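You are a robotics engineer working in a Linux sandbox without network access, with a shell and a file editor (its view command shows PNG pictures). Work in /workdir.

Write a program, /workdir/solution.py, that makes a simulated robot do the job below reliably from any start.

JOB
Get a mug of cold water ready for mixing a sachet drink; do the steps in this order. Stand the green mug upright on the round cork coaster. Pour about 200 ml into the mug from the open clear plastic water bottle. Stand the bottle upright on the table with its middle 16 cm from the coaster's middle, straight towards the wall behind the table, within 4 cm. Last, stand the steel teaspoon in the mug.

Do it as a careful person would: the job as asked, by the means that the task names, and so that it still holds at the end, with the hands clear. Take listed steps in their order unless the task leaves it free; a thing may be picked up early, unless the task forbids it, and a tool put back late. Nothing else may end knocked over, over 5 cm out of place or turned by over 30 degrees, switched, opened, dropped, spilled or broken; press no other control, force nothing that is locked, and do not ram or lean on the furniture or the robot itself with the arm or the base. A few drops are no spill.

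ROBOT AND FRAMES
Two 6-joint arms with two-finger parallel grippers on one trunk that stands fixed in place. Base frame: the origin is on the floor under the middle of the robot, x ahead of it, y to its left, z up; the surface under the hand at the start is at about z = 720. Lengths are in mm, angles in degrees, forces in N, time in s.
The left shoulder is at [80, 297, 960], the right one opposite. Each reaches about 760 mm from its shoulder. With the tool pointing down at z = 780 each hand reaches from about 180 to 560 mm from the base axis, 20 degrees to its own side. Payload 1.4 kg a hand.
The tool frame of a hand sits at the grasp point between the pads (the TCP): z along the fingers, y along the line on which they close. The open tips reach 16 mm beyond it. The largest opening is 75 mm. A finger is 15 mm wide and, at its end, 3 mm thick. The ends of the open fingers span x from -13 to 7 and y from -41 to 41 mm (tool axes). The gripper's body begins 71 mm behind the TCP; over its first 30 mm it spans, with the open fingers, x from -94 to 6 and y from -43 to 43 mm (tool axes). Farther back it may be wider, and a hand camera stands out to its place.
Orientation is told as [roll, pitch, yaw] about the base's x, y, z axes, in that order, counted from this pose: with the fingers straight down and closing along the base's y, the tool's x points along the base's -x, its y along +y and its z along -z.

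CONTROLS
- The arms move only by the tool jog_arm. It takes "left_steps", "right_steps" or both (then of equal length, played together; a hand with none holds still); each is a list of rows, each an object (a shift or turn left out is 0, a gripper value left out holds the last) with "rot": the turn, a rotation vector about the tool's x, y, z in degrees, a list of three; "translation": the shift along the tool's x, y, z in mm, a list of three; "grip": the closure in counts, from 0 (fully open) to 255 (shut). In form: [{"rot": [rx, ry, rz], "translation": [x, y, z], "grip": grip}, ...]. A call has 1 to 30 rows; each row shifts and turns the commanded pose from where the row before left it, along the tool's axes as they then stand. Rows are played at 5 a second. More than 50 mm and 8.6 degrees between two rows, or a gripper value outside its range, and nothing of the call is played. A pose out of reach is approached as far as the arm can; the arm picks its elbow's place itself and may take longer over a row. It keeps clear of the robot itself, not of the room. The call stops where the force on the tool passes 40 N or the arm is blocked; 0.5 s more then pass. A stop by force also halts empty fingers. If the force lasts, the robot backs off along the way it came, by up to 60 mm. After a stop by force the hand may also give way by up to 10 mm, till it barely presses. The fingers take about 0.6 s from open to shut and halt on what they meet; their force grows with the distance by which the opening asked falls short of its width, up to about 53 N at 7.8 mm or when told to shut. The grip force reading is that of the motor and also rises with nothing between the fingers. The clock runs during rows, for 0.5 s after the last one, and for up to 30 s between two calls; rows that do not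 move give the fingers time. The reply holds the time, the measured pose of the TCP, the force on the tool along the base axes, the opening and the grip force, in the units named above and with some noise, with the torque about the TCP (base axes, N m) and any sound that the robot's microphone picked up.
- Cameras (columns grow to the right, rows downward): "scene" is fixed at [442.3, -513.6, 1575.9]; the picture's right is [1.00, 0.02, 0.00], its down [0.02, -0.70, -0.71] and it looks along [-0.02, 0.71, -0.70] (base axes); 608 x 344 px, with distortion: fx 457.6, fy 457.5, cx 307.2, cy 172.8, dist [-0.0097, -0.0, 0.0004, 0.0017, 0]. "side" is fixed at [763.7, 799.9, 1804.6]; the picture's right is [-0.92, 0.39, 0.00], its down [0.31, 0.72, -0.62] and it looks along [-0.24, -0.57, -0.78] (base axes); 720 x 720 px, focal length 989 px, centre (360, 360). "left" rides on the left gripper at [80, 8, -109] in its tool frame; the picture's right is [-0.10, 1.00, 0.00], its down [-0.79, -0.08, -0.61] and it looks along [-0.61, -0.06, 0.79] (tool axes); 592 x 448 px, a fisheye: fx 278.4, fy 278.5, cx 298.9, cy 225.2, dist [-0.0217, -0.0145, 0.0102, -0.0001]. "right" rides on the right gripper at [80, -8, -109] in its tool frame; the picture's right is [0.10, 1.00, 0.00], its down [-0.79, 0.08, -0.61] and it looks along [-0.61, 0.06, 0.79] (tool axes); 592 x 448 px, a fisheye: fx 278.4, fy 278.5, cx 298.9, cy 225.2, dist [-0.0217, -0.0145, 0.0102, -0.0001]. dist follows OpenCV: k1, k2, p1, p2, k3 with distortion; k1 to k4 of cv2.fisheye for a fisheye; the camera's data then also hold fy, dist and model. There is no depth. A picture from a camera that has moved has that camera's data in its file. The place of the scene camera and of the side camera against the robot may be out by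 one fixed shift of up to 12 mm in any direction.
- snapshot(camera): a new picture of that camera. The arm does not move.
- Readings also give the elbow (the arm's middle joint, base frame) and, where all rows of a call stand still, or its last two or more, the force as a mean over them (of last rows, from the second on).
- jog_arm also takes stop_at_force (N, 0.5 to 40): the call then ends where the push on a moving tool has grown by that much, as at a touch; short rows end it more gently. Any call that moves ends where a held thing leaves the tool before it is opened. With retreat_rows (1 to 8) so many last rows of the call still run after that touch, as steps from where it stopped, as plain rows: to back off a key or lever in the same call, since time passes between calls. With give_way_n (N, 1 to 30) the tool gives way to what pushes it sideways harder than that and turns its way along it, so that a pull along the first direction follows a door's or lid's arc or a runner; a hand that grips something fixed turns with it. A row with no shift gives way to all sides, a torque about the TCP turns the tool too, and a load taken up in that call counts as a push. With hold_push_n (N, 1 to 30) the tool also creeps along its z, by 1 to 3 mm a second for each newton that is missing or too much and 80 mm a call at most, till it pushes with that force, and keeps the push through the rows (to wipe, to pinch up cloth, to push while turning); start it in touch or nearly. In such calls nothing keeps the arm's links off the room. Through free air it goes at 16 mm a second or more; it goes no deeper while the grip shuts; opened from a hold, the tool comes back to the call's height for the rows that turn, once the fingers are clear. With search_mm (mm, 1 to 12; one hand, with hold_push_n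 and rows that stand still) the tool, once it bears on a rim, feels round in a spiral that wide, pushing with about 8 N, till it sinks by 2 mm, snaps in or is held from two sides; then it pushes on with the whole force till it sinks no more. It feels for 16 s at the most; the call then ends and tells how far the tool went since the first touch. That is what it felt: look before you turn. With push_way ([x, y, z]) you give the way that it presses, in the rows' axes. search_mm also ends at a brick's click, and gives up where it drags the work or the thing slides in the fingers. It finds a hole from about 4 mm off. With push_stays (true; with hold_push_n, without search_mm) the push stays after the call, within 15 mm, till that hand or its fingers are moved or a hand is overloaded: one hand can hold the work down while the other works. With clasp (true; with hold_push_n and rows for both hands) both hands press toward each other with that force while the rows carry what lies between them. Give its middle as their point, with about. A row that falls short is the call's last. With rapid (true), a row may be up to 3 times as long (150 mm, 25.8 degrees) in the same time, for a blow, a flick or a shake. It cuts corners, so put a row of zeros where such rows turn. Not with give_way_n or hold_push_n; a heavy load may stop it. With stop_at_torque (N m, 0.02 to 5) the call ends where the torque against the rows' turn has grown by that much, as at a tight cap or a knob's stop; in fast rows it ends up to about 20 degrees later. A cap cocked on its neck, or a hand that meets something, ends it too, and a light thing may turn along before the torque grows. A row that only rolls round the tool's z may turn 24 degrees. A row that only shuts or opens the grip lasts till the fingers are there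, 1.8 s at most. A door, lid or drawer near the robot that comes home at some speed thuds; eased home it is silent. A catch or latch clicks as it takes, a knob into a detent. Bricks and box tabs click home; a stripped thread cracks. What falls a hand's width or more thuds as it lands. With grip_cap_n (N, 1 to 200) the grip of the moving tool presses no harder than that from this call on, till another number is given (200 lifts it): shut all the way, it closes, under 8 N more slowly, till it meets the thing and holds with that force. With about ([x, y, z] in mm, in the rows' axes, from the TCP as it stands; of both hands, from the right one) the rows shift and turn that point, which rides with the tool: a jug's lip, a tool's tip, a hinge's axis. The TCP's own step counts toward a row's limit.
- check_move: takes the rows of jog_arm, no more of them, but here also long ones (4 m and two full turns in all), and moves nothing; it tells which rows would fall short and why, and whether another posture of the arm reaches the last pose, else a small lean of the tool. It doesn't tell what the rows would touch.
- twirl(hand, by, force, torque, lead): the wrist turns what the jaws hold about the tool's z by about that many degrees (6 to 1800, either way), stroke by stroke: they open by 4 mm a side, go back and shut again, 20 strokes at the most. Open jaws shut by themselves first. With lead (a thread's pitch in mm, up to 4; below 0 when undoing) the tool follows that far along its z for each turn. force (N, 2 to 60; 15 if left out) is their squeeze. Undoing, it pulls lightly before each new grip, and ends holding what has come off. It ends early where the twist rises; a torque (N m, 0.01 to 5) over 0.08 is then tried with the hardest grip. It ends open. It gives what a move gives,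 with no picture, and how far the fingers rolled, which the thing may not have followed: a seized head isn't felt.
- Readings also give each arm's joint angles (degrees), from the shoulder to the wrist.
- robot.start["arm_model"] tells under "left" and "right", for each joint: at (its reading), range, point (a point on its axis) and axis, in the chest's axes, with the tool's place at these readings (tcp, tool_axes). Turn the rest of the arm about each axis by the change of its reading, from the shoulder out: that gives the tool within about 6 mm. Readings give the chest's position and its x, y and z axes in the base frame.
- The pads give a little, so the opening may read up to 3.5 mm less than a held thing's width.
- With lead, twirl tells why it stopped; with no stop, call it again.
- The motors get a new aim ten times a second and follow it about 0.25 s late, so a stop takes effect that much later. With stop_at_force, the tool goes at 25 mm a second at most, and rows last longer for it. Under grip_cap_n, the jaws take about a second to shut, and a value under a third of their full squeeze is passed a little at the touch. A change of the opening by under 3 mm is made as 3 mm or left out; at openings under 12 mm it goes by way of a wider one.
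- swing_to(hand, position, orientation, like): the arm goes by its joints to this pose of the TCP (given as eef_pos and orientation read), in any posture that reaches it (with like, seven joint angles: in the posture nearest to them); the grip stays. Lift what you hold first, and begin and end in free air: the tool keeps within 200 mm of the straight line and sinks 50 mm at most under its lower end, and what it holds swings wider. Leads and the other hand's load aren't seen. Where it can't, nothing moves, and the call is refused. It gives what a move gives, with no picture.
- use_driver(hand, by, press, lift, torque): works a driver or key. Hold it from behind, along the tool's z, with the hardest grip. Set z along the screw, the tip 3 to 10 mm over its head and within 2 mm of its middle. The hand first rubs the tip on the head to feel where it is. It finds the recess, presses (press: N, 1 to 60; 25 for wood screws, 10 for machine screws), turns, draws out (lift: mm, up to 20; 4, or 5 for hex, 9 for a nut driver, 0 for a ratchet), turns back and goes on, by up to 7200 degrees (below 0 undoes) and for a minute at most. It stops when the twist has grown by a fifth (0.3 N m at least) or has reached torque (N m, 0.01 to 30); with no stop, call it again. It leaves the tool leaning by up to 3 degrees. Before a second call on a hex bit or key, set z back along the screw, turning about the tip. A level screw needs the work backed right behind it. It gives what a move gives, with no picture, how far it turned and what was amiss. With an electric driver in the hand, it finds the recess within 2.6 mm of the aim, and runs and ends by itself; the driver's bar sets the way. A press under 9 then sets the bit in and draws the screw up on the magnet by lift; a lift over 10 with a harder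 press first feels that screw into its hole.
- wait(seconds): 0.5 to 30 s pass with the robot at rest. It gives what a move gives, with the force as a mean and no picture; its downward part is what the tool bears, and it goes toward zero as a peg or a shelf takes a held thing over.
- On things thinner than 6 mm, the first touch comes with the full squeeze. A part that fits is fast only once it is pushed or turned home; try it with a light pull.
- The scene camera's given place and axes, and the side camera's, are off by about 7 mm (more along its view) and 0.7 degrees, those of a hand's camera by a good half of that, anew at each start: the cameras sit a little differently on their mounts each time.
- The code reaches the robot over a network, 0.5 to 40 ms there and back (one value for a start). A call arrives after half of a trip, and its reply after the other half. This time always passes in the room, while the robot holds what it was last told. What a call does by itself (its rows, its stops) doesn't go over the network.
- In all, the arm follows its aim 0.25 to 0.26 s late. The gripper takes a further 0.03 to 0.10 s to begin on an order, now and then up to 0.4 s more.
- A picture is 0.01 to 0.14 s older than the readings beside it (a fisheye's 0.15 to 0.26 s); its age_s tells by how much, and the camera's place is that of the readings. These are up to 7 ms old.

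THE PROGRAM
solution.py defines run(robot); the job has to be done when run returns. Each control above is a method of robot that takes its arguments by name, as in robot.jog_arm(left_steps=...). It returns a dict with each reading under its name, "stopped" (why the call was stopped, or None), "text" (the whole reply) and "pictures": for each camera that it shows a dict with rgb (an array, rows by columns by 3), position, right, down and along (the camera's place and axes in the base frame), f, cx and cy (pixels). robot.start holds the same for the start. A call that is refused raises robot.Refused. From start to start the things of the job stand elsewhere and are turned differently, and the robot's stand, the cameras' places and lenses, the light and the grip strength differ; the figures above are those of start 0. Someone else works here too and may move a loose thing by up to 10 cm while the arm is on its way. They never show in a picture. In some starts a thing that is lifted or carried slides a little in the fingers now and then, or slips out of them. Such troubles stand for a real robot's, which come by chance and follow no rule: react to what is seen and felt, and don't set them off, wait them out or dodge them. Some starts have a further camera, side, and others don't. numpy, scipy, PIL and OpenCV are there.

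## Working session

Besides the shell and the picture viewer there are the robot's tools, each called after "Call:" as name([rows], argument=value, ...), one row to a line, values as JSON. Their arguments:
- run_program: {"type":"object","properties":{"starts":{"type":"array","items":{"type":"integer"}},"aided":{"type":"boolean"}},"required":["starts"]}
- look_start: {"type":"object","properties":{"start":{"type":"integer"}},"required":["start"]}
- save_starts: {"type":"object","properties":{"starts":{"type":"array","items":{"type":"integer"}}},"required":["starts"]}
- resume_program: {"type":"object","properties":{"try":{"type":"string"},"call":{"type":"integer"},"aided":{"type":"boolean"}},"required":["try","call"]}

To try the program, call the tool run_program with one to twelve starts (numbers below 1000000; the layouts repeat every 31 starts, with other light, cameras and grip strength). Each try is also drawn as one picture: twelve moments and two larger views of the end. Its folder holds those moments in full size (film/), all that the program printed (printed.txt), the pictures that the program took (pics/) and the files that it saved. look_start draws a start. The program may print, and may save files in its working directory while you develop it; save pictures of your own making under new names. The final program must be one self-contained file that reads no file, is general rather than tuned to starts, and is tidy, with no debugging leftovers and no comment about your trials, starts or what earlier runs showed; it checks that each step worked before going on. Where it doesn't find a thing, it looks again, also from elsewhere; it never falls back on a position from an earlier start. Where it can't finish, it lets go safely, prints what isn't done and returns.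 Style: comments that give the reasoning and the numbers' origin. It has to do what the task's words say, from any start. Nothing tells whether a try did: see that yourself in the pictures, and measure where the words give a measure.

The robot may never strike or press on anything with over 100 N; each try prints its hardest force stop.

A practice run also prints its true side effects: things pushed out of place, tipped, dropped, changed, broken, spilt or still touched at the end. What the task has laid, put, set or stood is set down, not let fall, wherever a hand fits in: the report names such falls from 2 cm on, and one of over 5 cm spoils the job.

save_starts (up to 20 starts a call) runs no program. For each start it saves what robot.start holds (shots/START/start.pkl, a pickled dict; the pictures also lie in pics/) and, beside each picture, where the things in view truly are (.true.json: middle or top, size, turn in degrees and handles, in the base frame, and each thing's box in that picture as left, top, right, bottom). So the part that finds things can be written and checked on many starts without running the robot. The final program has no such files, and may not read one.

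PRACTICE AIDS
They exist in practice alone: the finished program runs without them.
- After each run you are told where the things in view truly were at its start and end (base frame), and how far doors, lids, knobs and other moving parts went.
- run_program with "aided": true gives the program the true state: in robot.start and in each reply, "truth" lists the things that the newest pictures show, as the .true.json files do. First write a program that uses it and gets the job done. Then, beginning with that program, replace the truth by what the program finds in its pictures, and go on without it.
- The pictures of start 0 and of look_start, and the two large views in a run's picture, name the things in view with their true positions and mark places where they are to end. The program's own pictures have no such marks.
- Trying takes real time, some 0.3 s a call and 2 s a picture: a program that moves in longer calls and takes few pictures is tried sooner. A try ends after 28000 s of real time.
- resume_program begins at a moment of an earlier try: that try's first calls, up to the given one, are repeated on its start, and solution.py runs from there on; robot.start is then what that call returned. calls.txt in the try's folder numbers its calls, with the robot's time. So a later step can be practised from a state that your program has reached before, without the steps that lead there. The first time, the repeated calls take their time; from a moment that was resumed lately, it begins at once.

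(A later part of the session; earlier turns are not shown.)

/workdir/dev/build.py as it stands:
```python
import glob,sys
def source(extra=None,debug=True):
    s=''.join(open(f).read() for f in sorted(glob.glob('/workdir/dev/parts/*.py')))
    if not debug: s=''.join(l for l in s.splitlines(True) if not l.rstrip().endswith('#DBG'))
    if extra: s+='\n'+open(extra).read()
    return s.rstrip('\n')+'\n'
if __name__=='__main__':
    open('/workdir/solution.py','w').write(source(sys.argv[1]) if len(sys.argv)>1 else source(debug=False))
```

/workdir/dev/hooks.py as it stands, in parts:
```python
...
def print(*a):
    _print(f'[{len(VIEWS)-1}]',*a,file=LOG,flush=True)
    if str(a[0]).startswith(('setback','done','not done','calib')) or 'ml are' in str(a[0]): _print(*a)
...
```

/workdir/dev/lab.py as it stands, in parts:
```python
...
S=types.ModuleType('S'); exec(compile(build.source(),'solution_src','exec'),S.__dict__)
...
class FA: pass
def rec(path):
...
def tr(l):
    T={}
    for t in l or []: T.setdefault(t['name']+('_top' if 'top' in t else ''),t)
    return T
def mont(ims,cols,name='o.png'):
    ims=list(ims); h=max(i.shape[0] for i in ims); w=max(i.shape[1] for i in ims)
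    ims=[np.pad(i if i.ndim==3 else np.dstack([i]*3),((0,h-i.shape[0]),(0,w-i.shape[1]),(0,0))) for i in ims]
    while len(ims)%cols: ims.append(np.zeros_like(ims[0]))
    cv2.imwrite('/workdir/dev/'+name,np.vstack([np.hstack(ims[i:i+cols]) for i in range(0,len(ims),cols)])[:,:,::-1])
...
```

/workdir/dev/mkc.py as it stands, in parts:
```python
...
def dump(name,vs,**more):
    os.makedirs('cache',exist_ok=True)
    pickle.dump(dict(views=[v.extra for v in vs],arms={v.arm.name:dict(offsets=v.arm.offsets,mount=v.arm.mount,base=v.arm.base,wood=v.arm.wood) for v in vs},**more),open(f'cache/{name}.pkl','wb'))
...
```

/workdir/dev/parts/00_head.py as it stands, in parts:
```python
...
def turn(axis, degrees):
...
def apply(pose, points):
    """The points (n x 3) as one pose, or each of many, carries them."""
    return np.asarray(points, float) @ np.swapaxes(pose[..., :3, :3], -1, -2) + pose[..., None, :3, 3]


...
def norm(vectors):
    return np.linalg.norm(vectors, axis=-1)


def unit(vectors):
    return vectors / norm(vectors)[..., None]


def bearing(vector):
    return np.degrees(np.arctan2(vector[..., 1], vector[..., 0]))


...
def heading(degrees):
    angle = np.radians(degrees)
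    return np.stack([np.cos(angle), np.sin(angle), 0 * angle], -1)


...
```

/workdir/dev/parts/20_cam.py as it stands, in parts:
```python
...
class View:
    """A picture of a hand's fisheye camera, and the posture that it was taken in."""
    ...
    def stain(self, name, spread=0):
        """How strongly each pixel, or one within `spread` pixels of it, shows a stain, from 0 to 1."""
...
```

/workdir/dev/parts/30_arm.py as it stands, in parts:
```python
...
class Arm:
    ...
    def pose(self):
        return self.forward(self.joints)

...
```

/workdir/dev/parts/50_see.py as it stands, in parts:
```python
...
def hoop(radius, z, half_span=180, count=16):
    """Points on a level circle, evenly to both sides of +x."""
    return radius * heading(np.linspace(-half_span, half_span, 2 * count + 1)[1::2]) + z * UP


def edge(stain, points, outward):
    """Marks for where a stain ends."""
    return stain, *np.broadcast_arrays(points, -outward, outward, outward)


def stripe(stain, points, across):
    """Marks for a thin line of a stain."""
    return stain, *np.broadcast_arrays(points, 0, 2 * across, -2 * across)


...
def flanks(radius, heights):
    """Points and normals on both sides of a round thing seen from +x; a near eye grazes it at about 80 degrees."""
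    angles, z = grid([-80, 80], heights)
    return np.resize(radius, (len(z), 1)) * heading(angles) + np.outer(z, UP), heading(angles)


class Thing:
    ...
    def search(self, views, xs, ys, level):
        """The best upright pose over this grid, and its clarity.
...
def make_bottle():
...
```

View /workdir/dev/o.png

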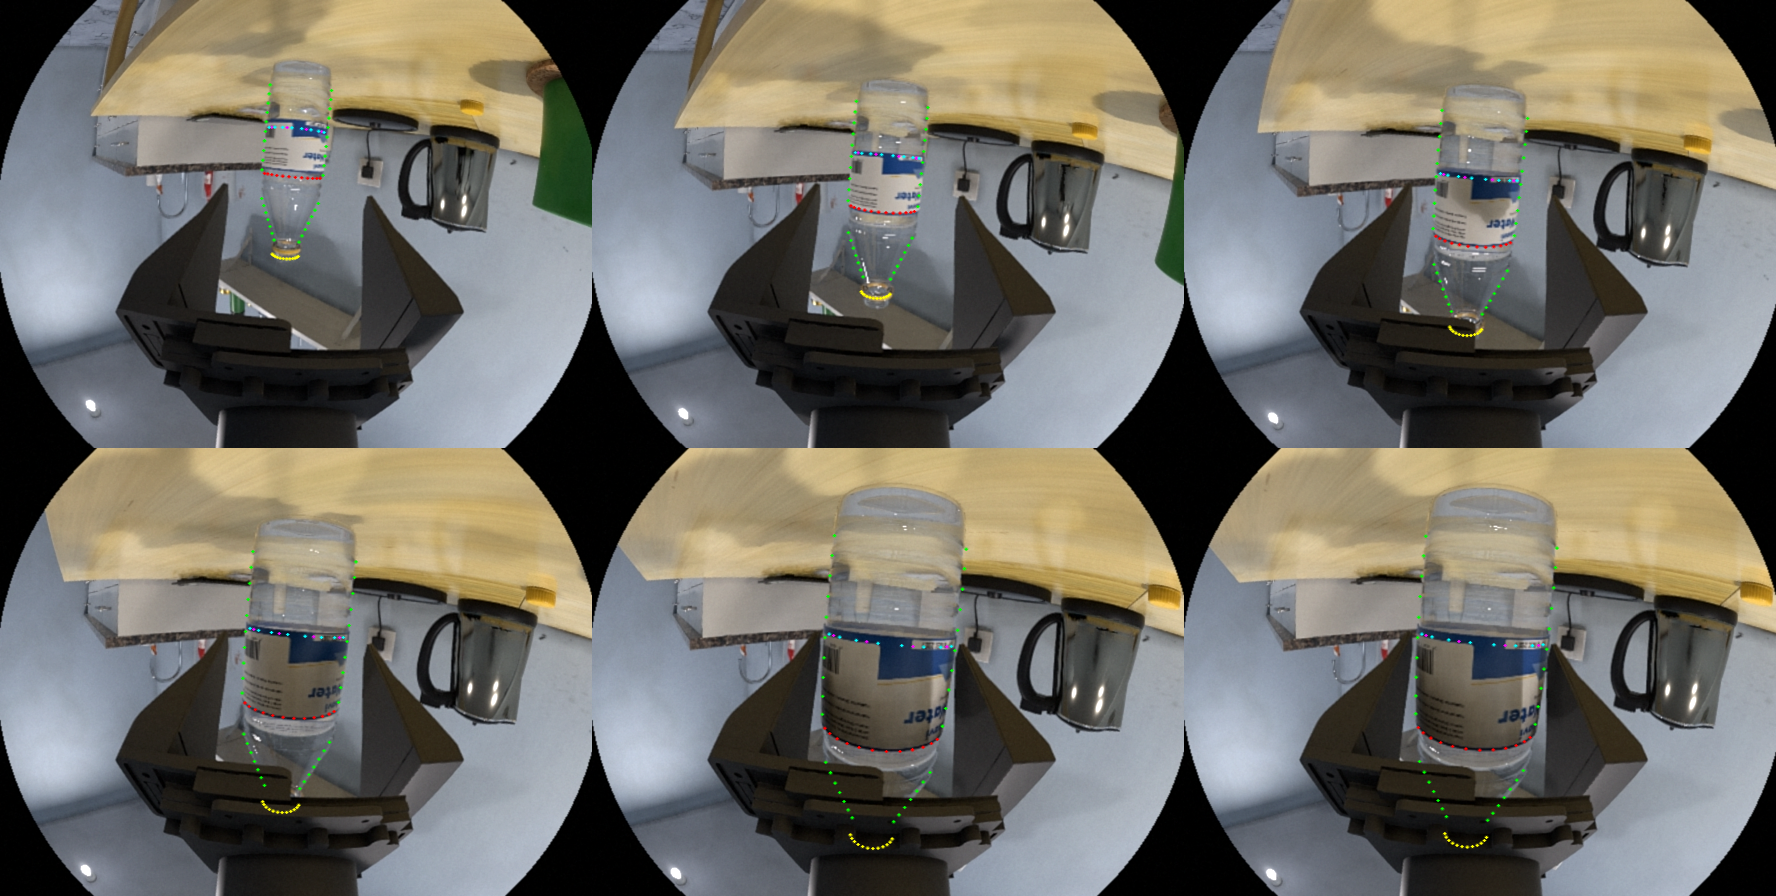

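```bash
cd /workdir/dev; cat > ex1.py <<'E'
# extracts single close views (thing, view data) into small caches
from lab import *
r=sys.argv[1]; D,arms,V=rec(r); out=[]
for i,v in enumerate(V):
    if v.tag in('pour_water','stand_bottle') and not v.extra.get('held') and not (v.extra.get('other') or [None])[0] and v.extra.get('things',{}).get('bottle') is not None and 'water bottle' in v.truth:
        was=v.extra['things']['bottle']
        if norm(v.eye-was[:3,3])<340 and v.width>70:
            out.append(dict(run=r,i=i,rgb=v.rgb,focal=v.focal,centre=v.centre,dist=v.dist,pose=v.pose,tool=v.tool,width=v.width,wood=v.arm.wood,was=was,true=np.array(v.truth['water bottle']['centre'])))
if len(out)>14: out=out[:10]+out[-4:]
pickle.dump(out,open(f'cache/cb_{r}.pkl','wb')); print(r,len(out))
E
for r in 014_start{0,3} 016_start{0,1,2,5} 017_start{0,7,12,13} 013_start3; do python ex1.py $r 2>&1 | tail -1; done
cat > cb.py <<'E'
from lab import *
def mk(d):
    v=S.View.__new__(S.View); v.arm=FA(); v.arm.wood=d['wood']; v.stains={}
    for k in ('rgb','focal','centre','dist','pose','tool','width'): setattr(v,k,d[k])
    v.eye=v.pose[:3,3]; return v
def load():
    return [d for f in sorted(glob.glob('cache/cb_*.pkl')) for d in pickle.load(open(f,'rb'))]
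def bench(th,verbose=False):
    R=[]
    for d in load():
        v=mk(d); t=d['true']; st=np.arange(-10,11,5); w=d['was'][:3,3]
        c0=w if norm((w-t)[:2])<15 else t
        p,c=th.search([v],c0[0]+st,c0[1]+st,720)
        # best false fit: hide the true neighbourhood by searching four shifted windows
        f=0
        for dx,dy in ((75,0),(-75,0),(0,75),(0,-75)):
            xs=c0[0]+dx+np.arange(-50,51,5)*(1 if dx else 2.5); ys=c0[1]+dy+np.arange(-50,51,5)*(1 if dy else 2.5)
            q,cf=th.search([v],xs,ys,720)
            if norm((q-p)[:2,3])>20: f=max(f,cf)
        R.append((norm((v.eye-t)[:2]),c,f,*(p[:3,3]-[t[0],t[1],720])))
        if verbose: print(d['run'],d['i'],np.array(R[-1]), '' if c0 is w else 'MOVED')
    R=np.array(R); return R
def summ(R):
    for lo,hi in ((0,130),(130,170),(170,400)):
        r=R[(R[:,0]>lo)&(R[:,0]<=hi)]
        print(f'  d {lo}-{hi} n={len(r)} true min {r[:,1].min():.2f} mean {r[:,1].mean():.2f} | false max {r[:,2].max():.2f} mean {r[:,2].mean():.2f} | ratio min {(r[:,1]/r[:,2]).min():.2f}')
    run=[d['run'] for d in load()]; dev=[]
    for u in set(run):
        r=R[[x==u for x in run]][:,3:]; dev+=list(r-np.median(r,0))
    print('  scatter',np.sqrt(np.mean(np.square(dev),0)),np.percentile(norm(np.array(dev)[:,:2]),[50,90,100]))
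if __name__=='__main__':
    summ(bench(make_bottle(),True))
E
time python cb.py
```

```text
014_start0 0
014_start3 0
016_start0 8
016_start1 5
016_start2 5
016_start5 9
017_start0 5
017_start7 3
017_start12 14
017_start13 3
013_start3 0
016_start0 34 [285.17   0.45   0.2   -2.     3.5   -2.5 ] 
016_start0 35 [234.83   0.51   0.2   -2.5    3.    -2.5 ] 
016_start0 36 [203.13   0.47   0.19  -1.     3.    -1.  ] 
016_start0 37 [164.8    0.42   0.2   -2.5    2.    -2.  ] 
016_start0 38 [128.07   0.44   0.24  -1.5    3.    -1.  ] 
016_start0 89 [184.8    0.47   0.2   -0.5    4.    -1.  ] 
016_start0 90 [154.48   0.43   0.2   -1.     3.    -2.  ] 
016_start0 91 [128.83   0.4    0.24  -1.5    4.5   -1.5 ] 
016_start1 34 [296.58   0.34   0.14  -3.     2.    -1.5 ] 
016_start1 35 [249.71   0.41   0.18  -2.5    0.     0.  ] 
016_start1 36 [214.64   0.41   0.18  -3.    -0.5   -1.  ] 
016_start1 37 [177.02   0.41   0.18  -2.5   -0.5   -1.  ] 
016_start1 38 [141.61   0.51   0.21  -3.5    2.    -1.  ] 
016_start2 52 [284.38   0.27   0.13  -3.5   -3.5    0.  ] 
016_start2 53 [242.82   0.35   0.17  -1.5   -4.     0.  ] 
016_start2 54 [204.46   0.4    0.17  -1.    -3.5    0.  ] 
016_start2 55 [167.95   0.44   0.21  -1.5   -4.5   -1.  ] 
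016_start2 56 [127.53   0.47   0.19  -1.5   -3.    -0.5 ] 
016_start5 34 [291.85   0.43   0.13   4.5   -3.    -1.  ] 
016_start5 35 [244.25   0.46   0.19   6.5   -1.5   -2.  ] 
016_start5 42 [292.13   0.42   0.15   5.    -2.5   -1.  ] 
016_start5 43 [244.22   0.47   0.21   3.    -2.5   -2.5 ] 
016_start5 44 [207.95   0.37   0.22   3.    -2.5   -3.  ] 
016_start5 45 [172.09   0.38   0.23   4.5    2.5   -1.  ] 
016_start5 66 [192.04   0.49   0.17   6.    -1.    -2.  ] 
016_start5 67 [158.2    0.37   0.15   3.    -1.    -3.5 ] 
016_start5 68 [133.22   0.32   0.16   3.5   -1.5   -3.5 ] 
017_start0 31 [290.67   0.42   0.2   -2.     0.5   -3.  ] 
017_start0 32 [251.65   0.49   0.21  -2.     2.5   -1.5 ] 
017_start0 33 [209.44   0.48   0.23  -3.5    3.    -2.  ] 
017_start0 34 [171.33   0.47   0.2   -3.5    2.5   -1.5 ] 
017_start0 35 [134.91   0.42   0.21  -4.     4.    -1.5 ] 
017_start12 31 [296.24   0.34   0.18  -1.5    2.    -5.5 ] 
017_start12 32 [253.77   0.29   0.22  -3.     4.    -5.  ] 
017_start12 33 [215.44   0.28   0.2   -1.5    1.5   -5.  ] 
017_start12 34 [176.81   0.35   0.21  -1.     1.5   -4.5 ] 
017_start12 35 [138.02   0.2    0.3    3.5   -2.    -2.  ] 
017_start12 42 [297.27   0.32   0.23  -2.     2.    -5.5 ] 
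017_start12 43 [254.34   0.31   0.21   0.5    3.    -4.5 ] 
017_start12 44 [214.53   0.27   0.2   -1.5    2.5   -5.  ] 
017_start12 45 [177.46   0.37   0.21  -1.5    0.5   -5.  ] 
017_start12 46 [138.52   0.23   0.3    3.    -2.5   -2.  ] 
017_start12 132 [137.92   0.25   0.29   0.     0.    -4.5 ] 
017_start12 153 [193.26   0.53   0.22  -1.5    0.5   -5.  ] 
017_start12 154 [165.34   0.55   0.22  -2.     0.    -4.5 ] 
017_start12 155 [138.67   0.47   0.3   -0.5    1.    -4.5 ] 
017_start13 46 [195.14   0.41   0.24  -0.5    2.    -1.5 ] 
017_start13 47 [161.24   0.5    0.23  -1.     0.5   -2.5 ] 
017_start13 48 [134.57   0.29   0.14  -0.5    1.    -2.5 ] 
017_start7 31 [214.69   0.29   0.17   8.5    7.     2.  ] 
017_start7 32 [167.91   0.37   0.23  -2.     1.5   -2.  ] 
017_start7 33 [140.69   0.24   0.26  -2.     0.5   -2.  ] 
  d 0-130 n=3 true min 0.40 mean 0.44 | false max 0.24 mean 0.23 | ratio min 1.64
  d 130-170 n=16 true min 0.20 mean 0.38 | false max 0.30 mean 0.22 | ratio min 0.67
  d 170-400 n=33 true min 0.27 mean 0.40 | false max 0.24 mean 0.19 | ratio min 1.36
  scatter [1.93 1.5  0.99] [ 1.02  2.64 11.85]
real	0m22.941s
user	0m21.330s
sys	0m1.800s
```

```bash
cd /workdir/dev; cat > cb2.py <<'E'
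from cb import *
L=load(); ims=[]
for d in L:
    if (d['run'],d['i']) in [('017_start7',31),('017_start7',33),('017_start13',48),('016_start5',68),('016_start2',52),('016_start1',34),('017_start12',155),('016_start0',38)]:
        v=mk(d); ims.append(np.hstack([np.uint8((v.rgb*(200/np.percentile(v.rgb,97))).clip(0,255))[:380,170:430],np.uint8(255*np.nan_to_num(np.dstack([v.stain('ink'),v.stain('grey')*0.6,v.stain('blue')])))[:380,170:430]]))
mont(ims,3)
E
python cb2.py
```

```text
(no output)
```

View /workdir/dev/o.png

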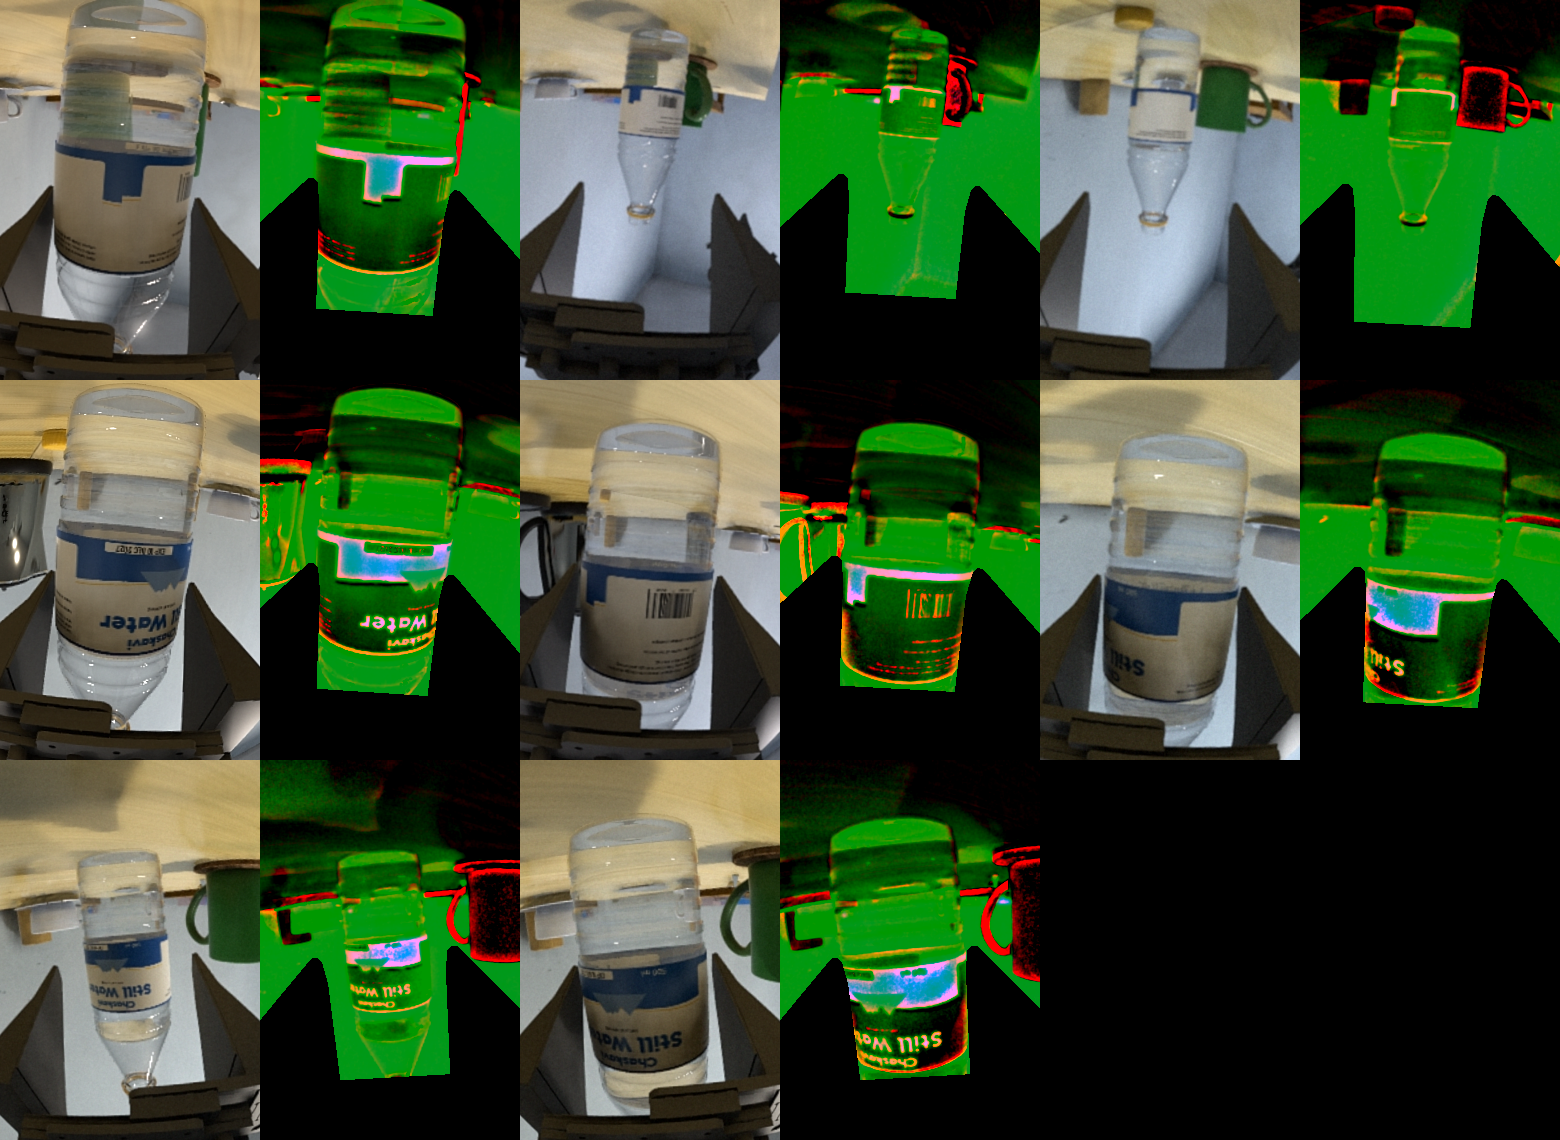

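```bash
cd /workdir/dev; cat > cb3.py <<'E'
from cb import *
def variant(foot,nout,nf=6,r=29,z=1.5):
    th=make_bottle()
    heights=np.r_[20:112:10, 140:186:7.5] if nout==0 else np.r_[20:60:10, 140:186:7.5] if nout==1 else np.r_[15:60:7.5,145:186:10]
    sides,outward=flanks(np.interp(heights,[135,190],[32,12]),heights)
    th.below=th.below[:4]+([stripe('outline',sides,outward)] if nout<3 else [])
    if foot: th.below+=[edge('grey',hoop(r,z,80,foot),unit(hoop(1,-0.7,80,foot))),edge('grey',*flanks(31,[5,9]))]
    return th
for a in eval(sys.argv[1]):
    print(a); summ(bench(variant(*a)))
E
python cb3.py "[(12,0),(12,1),(12,3),(18,1)]" & python cb3.py "[(12,1,6,28,1),(12,1,6,27,0),(12,1,6,30,2),(12,2)]" > m1.txt; wait; cat m1.txt
```

```text
(12, 0)
  d 0-130 n=3 true min 0.48 mean 0.51 | false max 0.29 mean 0.25 | ratio min 1.79
  d 130-170 n=16 true min 0.41 mean 0.52 | false max 0.29 mean 0.21 | ratio min 1.87
  d 170-400 n=33 true min 0.30 mean 0.45 | false max 0.24 mean 0.18 | ratio min 1.65
  scatter [0.82 0.74 0.68] [0.95 1.57 3.35]
(12, 1)
  d 0-130 n=3 true min 0.54 mean 0.56 | false max 0.28 mean 0.26 | ratio min 2.02
  d 130-170 n=16 true min 0.41 mean 0.56 | false max 0.30 mean 0.24 | ratio min 1.67
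  d 170-400 n=33 true min 0.37 mean 0.52 | false max 0.28 mean 0.19 | ratio min 1.80
  scatter [0.84 0.72 0.67] [0.71 1.58 3.35]
(12, 3)
  d 0-130 n=3 true min 0.64 mean 0.67 | false max 0.40 mean 0.39 | ratio min 1.60
  d 130-170 n=16 true min 0.49 mean 0.67 | false max 0.42 mean 0.33 | ratio min 1.54
  d 170-400 n=33 true min 0.47 mean 0.65 | false max 0.39 mean 0.27 | ratio min 1.40
  scatter [0.84 0.72 0.72] [0.71 1.78 3.35]
(18, 1)
  d 0-130 n=3 true min 0.55 mean 0.57 | false max 0.29 mean 0.26 | ratio min 1.98
  d 130-170 n=16 true min 0.44 mean 0.58 | false max 0.39 mean 0.27 | ratio min 1.59
  d 170-400 n=33 true min 0.39 mean 0.54 | false max 0.34 mean 0.21 | ratio min 1.69
  scatter [0.86 0.77 0.65] [0.71 1.78 3.2 ]
(12, 1, 6, 28, 1)
  d 0-130 n=3 true min 0.53 mean 0.55 | false max 0.28 mean 0.26 | ratio min 1.97
  d 130-170 n=16 true min 0.42 mean 0.56 | false max 0.30 mean 0.25 | ratio min 1.71
  d 170-400 n=33 true min 0.37 mean 0.52 | false max 0.28 mean 0.19 | ratio min 1.82
  scatter [0.82 0.72 0.66] [0.71 1.58 2.92]
(12, 1, 6, 27, 0)
  d 0-130 n=3 true min 0.55 mean 0.56 | false max 0.28 mean 0.26 | ratio min 1.94
  d 130-170 n=16 true min 0.42 mean 0.55 | false max 0.29 mean 0.24 | ratio min 1.83
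  d 170-400 n=33 true min 0.36 mean 0.52 | false max 0.28 mean 0.20 | ratio min 1.81
  scatter [0.9  0.72 0.69] [0.71 1.98 3.04]
(12, 1, 6, 30, 2)
  d 0-130 n=3 true min 0.54 mean 0.55 | false max 0.28 mean 0.26 | ratio min 1.98
  d 130-170 n=16 true min 0.45 mean 0.56 | false max 0.30 mean 0.24 | ratio min 1.80
  d 170-400 n=33 true min 0.37 mean 0.52 | false max 0.28 mean 0.20 | ratio min 1.78
  scatter [0.86 0.69 0.68] [0.71 1.58 3.35]
(12, 2)
  d 0-130 n=3 true min 0.43 mean 0.50 | false max 0.29 mean 0.27 | ratio min 1.67
  d 130-170 n=16 true min 0.42 mean 0.53 | false max 0.30 mean 0.25 | ratio min 1.61
  d 170-400 n=33 true min 0.35 mean 0.52 | false max 0.31 mean 0.21 | ratio min 1.63
  scatter [0.91 0.9  0.66] [1.   1.98 3.54]/workdir/dev/cb.py:26: RuntimeWarning: divide by zero encountered in divide
  print(f'  d {lo}-{hi} n={len(r)} true min {r[:,1].min():.2f} mean {r[:,1].mean():.2f} | false max {r[:,2].max():.2f} mean {r[:,2].mean():.2f} | ratio min {(r[:,1]/r[:,2]).min():.2f}')
/workdir/dev/cb.py:26: RuntimeWarning: divide by zero encountered in divide
  print(f'  d {lo}-{hi} n={len(r)} true min {r[:,1].min():.2f} mean {r[:,1].mean():.2f} | false max {r[:,2].max():.2f} mean {r[:,2].mean():.2f} | ratio min {(r[:,1]/r[:,2]).min():.2f}')
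```

```bash
cd /workdir/dev; cat > a9.py <<'E'
from lab import *
r=sys.argv[1]; D=pickle.load(open(f'/workdir/runs/{r}/rec.pkl','rb')); Vs=D['views']
def axis(v):
    m=tr(v['truth']).get('mug'); 
    return m and (np.array(m['centre'])-19*heading(m['yaw']),m['yaw'],m['tilt'])
for i,v in enumerate(Vs):
    if v.get('other') and v['other'][0]=='mug':
        c=[c for c in D['calls'] if c['held']=='mug' and c['clock']<=v['clock']][-1]
        tool=c['pose']; exp=tool@c['in_hand']; hd=bearing(tool[:3,2]); F=turn('z',-hd)[:3,:3]
        side=np.sign((F@(exp[:3,3]-tool[:3,3]))[1]); a=axis(v); b=axis(Vs[i-1]); e=Vs[i-1]['things']['mug']
        nxt=[axis(w) for w in Vs[i+1:i+7] if axis(w)][-1]; goal=Vs[i+1]['things']['mug']
        pitch=np.degrees(np.arccos(-tool[2,2]))
        print(r,f'pitch {pitch:.0f} side {side:+.0f} w {c["width"]}','held err',a and (F@(a[0]-apply(exp,[[0,0,47]])[0]))*[1,side,1],'tilt',a and a[2],'dyaw',a and round(((a[1]-bearing(exp[:3,0])-(b[1]-bearing(e[:3,0])))+180)%360-180)*side,'| placed err',(F@(nxt[0]-goal[:3,3]))[:2]*[1,side],'cal err',(F@(b[0]-e[:3,3]))[:2]*[1,side])
E
for r in 016_start{0,1,2,5} 017_start{0,7,12,13}; do python a9.py $r; done; grep -B1 -A3 "down" ../runs/017_start13/log.txt | head -24
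```

```text
016_start0 pitch 38 side +1 w 6.2 held err [ 0.54 -3.13  3.43] tilt 4 dyaw -3.0 | placed err [-136.68  -81.46] cal err [-0.86  0.2 ]
016_start1 pitch 25 side -1 w 5.9 held err [ 4.54 -5.3  -4.11] tilt 2 dyaw -0.0 | placed err [-93.18 162.8 ] cal err [ 4.72 -5.46]
016_start2 pitch 62 side +1 w 7.5 held err [12.95  9.26  0.87] tilt 3 dyaw -1.0 | placed err [-215.82   -4.66] cal err [11.81  9.82]
016_start2 pitch 38 side +1 w 6.9 held err [0.52 1.92 1.46] tilt 2 dyaw 1.0 | placed err [-22.59  15.17] cal err [0.71 1.92]
016_start5 pitch 50 side -1 w 7.4 held err [-0.61 -1.84  0.23] tilt 1 dyaw 1.0 | placed err [-134.78 -140.99] cal err [-2.35 -3.61]
017_start0 pitch 38 side +1 w 7.0 held err [ 3.65 -3.63  0.47] tilt 1 dyaw -3.0 | placed err [ 5.35 -4.44] cal err [ 0.24 -1.74]
017_start7 pitch 25 side +1 w 5.8 held err [ 0.81 -1.16  1.58] tilt 3 dyaw -9.0 | placed err [1.55 0.62] cal err [-3.25 -0.79]
017_start12 pitch 38 side -1 w 6.6 held err [3.09 2.11 5.65] tilt 2 dyaw -8.0 | placed err [5.32 4.4 ] cal err [-6.23 -0.01]
017_start13 pitch 62 side -1 w 6.6 held err [14.71 -3.76 -2.89] tilt 8 dyaw -10.0 | placed err [33.72 -4.04] cal err [-3.16 -1.76]
017_start13 pitch 50 side -1 w 7.4 held err [ 4.69 -5.06 -0.67] tilt 3 dyaw -4.0 | placed err [13.93 -7.03] cal err [ 1.12 -4.73]
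[24]   spot coaster r 1 [-3. -1.  0.] 0 0.54
[24]   down [ 7.4 -3.2  4.7] [-1.5  0.7  1.7]
[24]   down [ 8.4 -3.9  6.1] [-0.9  0.3  3. ]
[24] == look_round 191 48
[30]   spot coaster l 6 [2.5 1.  0. ] 0 0.36
[30]   spot mug l 6 [ 29.2 -11.3   0. ] 45 0.53
--
[39]   spot coaster r 1 [-1.5  0.   0. ] 0 0.49
[39]   down [ 4.7 -1.6  0.3] [-3.5  2.2  2.9]
[39]   down [ 5.8 -1.5  1.4] [0.2 0.3 2.9]
[39] == look_round 304 54
[45]   spot coaster r 6 [ 3.5 -1.5  0. ] 0 0.29
[45]   spot mug r 6 [13.2 -1.   0. ] -138 0.59
--
[75]   hold [-0.9  1.1 -0.4 -0.3] 0.91 54.0
[75]   down [ 0.3 -1.1 -4.8] [-15.2  -7.8   2. ]
[75]   down [ 1.2 -1.4 -3.8] [-13.2  -7.4   3.4]
[75] == look_round 500 80
[81]   spot coaster l 6 [-1.  0.  0.] 0 0.33
[81]   spot mug l 6 [1.  1.1 0. ] -138 0.57
--
[83]   in grip [ 0.  -0.6 -1.6]
[83]   down [ 4.1  0.5 -0.4] [-0.6  0.5  3.1]
[83]   down [ 4.2  0.5 -0.4] [0.6 0.3 1.5]
```

```bash
cd /workdir/dev; cat > a10.py <<'E'
from lab import *
r=sys.argv[1]; D=pickle.load(open(f'/workdir/runs/{r}/rec.pkl','rb')); Vs=D['views']; L=[l for l in D['log'] if l[0]=='jog_arm']
for i,v in enumerate(Vs):
    if v.get('other') and v['other'][0]=='mug':
        k=[j for j,c in enumerate(D['calls']) if c['held']=='mug' and c['clock']<=v['clock']][-1]; c=D['calls'][k]
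        tool=c['pose']; hd=bearing(tool[:3,2]); F=turn('z',-hd)[:3,:3]; goal=Vs[i+1]['things']['mug']@inv(c['in_hand'])
        print('---',c['read'])
        for j in range(k,k+22):
            d=D['calls'][j]
            if d['name']!=c['name']: continue
            m=tr(L[j][2].get('truth')).get('mug')
            print(d['n'],d['held'],d['width'],F@(d['pose']-goal)[:3,3],F@Rotation.from_matrix(d['pose'][:3,:3]@goal[:3,:3].T).as_rotvec(degrees=True),'aim-read',d['aim']-d['read'],d['force'],m and (m['centre'],m['yaw'],m['tilt']))
            if d['width']>70: break
E
python a10.py 017_start13
```

```text
--- [ 22.8  37.  112.5 -32.   89.3  -5.6]
1 mug 6.6 [ 3.3   2.72 22.88] [-0.03 -0.12  0.  ] aim-read [-0.31 -0.2  -1.13 -3.1  -0.57  0.35] [-6.5  1.6 -0.9] ([536.0, 58.0, 793.0], 169.0, 8)
3 mug 6.5 [ 3.18  1.46 12.58] [0.02 0.18 0.04] aim-read [ 0.06 -0.18 -0.2  -4.32 -0.05  0.68] [-0.5  0.1 -1. ] ([536.0, 58.0, 783.0], 169.0, 8)
1 mug 6.5 [ 1.86  0.77 10.9 ] [0.07 0.08 0.03] aim-read [ 0.08 -0.28  0.08 -4.52 -0.08  0.74] [ 3.3 -0.1 -1. ] ([534.0, 57.0, 780.0], 169.0, 8)
1 mug 6.5 [0.65 0.08 9.14] [0.12 0.17 0.02] aim-read [ 0.03 -0.46  0.21 -4.63 -0.18  0.8 ] [ 2.6 -1.8  0.2] ([533.0, 57.0, 780.0], 169.0, 8)
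1 mug 6.5 [0.15 0.07 9.53] [ 0.12 -0.03  0.02] aim-read [ 0.01 -0.5   0.13 -4.43 -0.26  0.86] [ 1.1 -0.3 -1.6] ([533.0, 57.0, 779.0], 169.0, 8)
6 mug 6.5 [ 4.79 -0.03  4.81] [ 0.11 -2.11  0.05] aim-read [-0.04  0.51 -0.05 -3.12 -0.45  0.93] [-1.5  0.7  1.7] ([539.0, 54.0, 775.0], 169.0, 10)
3 mug 6.5 [ 5.42 -0.13  6.26] [ 0.06 -2.41  0.05] aim-read [ 0.1   0.68  0.48 -0.13  0.1   0.11] [-0.9  0.3  3. ] ([539.0, 54.0, 775.0], 169.0, 10)
1 None 47.8 [5.66 0.17 6.61] [ 0.11 -2.51  0.14] aim-read [ 0.1   0.68  0.48 -0.03 -0.    0.11] [-0.5  1.   1.1] ([549.0, 48.0, 773.0], 173.0, 0)
6 None 47.8 [ 5.07  0.21 55.13] [ 0.11 -2.44  0.14] aim-read [ 0.13 -1.01  0.01  0.24  0.1   0.15] [-0.8  0.  -4.6] ([549.0, 48.0, 773.0], 173.0, 0)
1 None 74.8 [ 4.58 -0.09 54.45] [ 0.06 -2.25  0.06] aim-read [ 0.13 -1.01  0.01  0.04  0.2   0.15] [ 0.   0.2 -2.3] ([549.0, 48.0, 773.0], 173.0, 0)
--- [ 23.7  37.2 102.1  -9.6  91.8  -4.1]
1 mug 7.4 [ 1.02  0.73 21.72] [0.09 0.02 0.12] aim-read [-0.01 -0.49 -0.12 -3.08 -0.54  0.79] [-4.   1.2 -0.1] ([530.0, 48.0, 795.0], -140.0, 3)
2 mug 7.4 [0.28 0.01 9.45] [-0.25  0.01  0.18] aim-read [ 0.07 -0.63  0.08 -3.11 -0.5   0.54] [ 0.  -0.9  0.2] ([529.0, 47.0, 783.0], -140.0, 3)
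6 mug 7.4 [3.3  0.37 0.29] [-0.05 -1.08  0.1 ] aim-read [ 0.07  0.15  0.08 -2.77 -0.49  0.27] [-3.5  2.2  2.9] ([533.0, 46.0, 775.0], -140.0, 4)
3 mug 7.4 [3.94 0.8  1.48] [ 0.02 -1.24  0.26] aim-read [ 0.13  0.66  0.56 -0.28 -0.04 -0.27] [0.2 0.3 2.9] ([533.0, 46.0, 775.0], -140.0, 4)
1 None 47.4 [3.93 0.38 1.48] [ 0.05 -1.23 -0.02] aim-read [ 0.13  0.66  0.56 -0.28  0.16 -0.07] [-1.  -0.2  1.5] ([537.0, 46.0, 773.0], -140.0, 0)
6 None 47.4 [ 3.49  0.4  50.07] [ 0.32 -0.87  0.04] aim-read [ 0.05 -0.93  0.09 -0.23 -0.13 -0.11] [ 0.5  0.2 -2.8] ([537.0, 46.0, 773.0], -140.0, 0)
1 None 75.0 [ 3.49  0.18 50.07] [ 0.33 -0.87 -0.1 ] aim-read [ 0.05 -0.93  0.09 -0.23 -0.03 -0.01] [ 0.3  0.1 -2.4] ([537.0, 46.0, 773.0], -140.0, 0)
```

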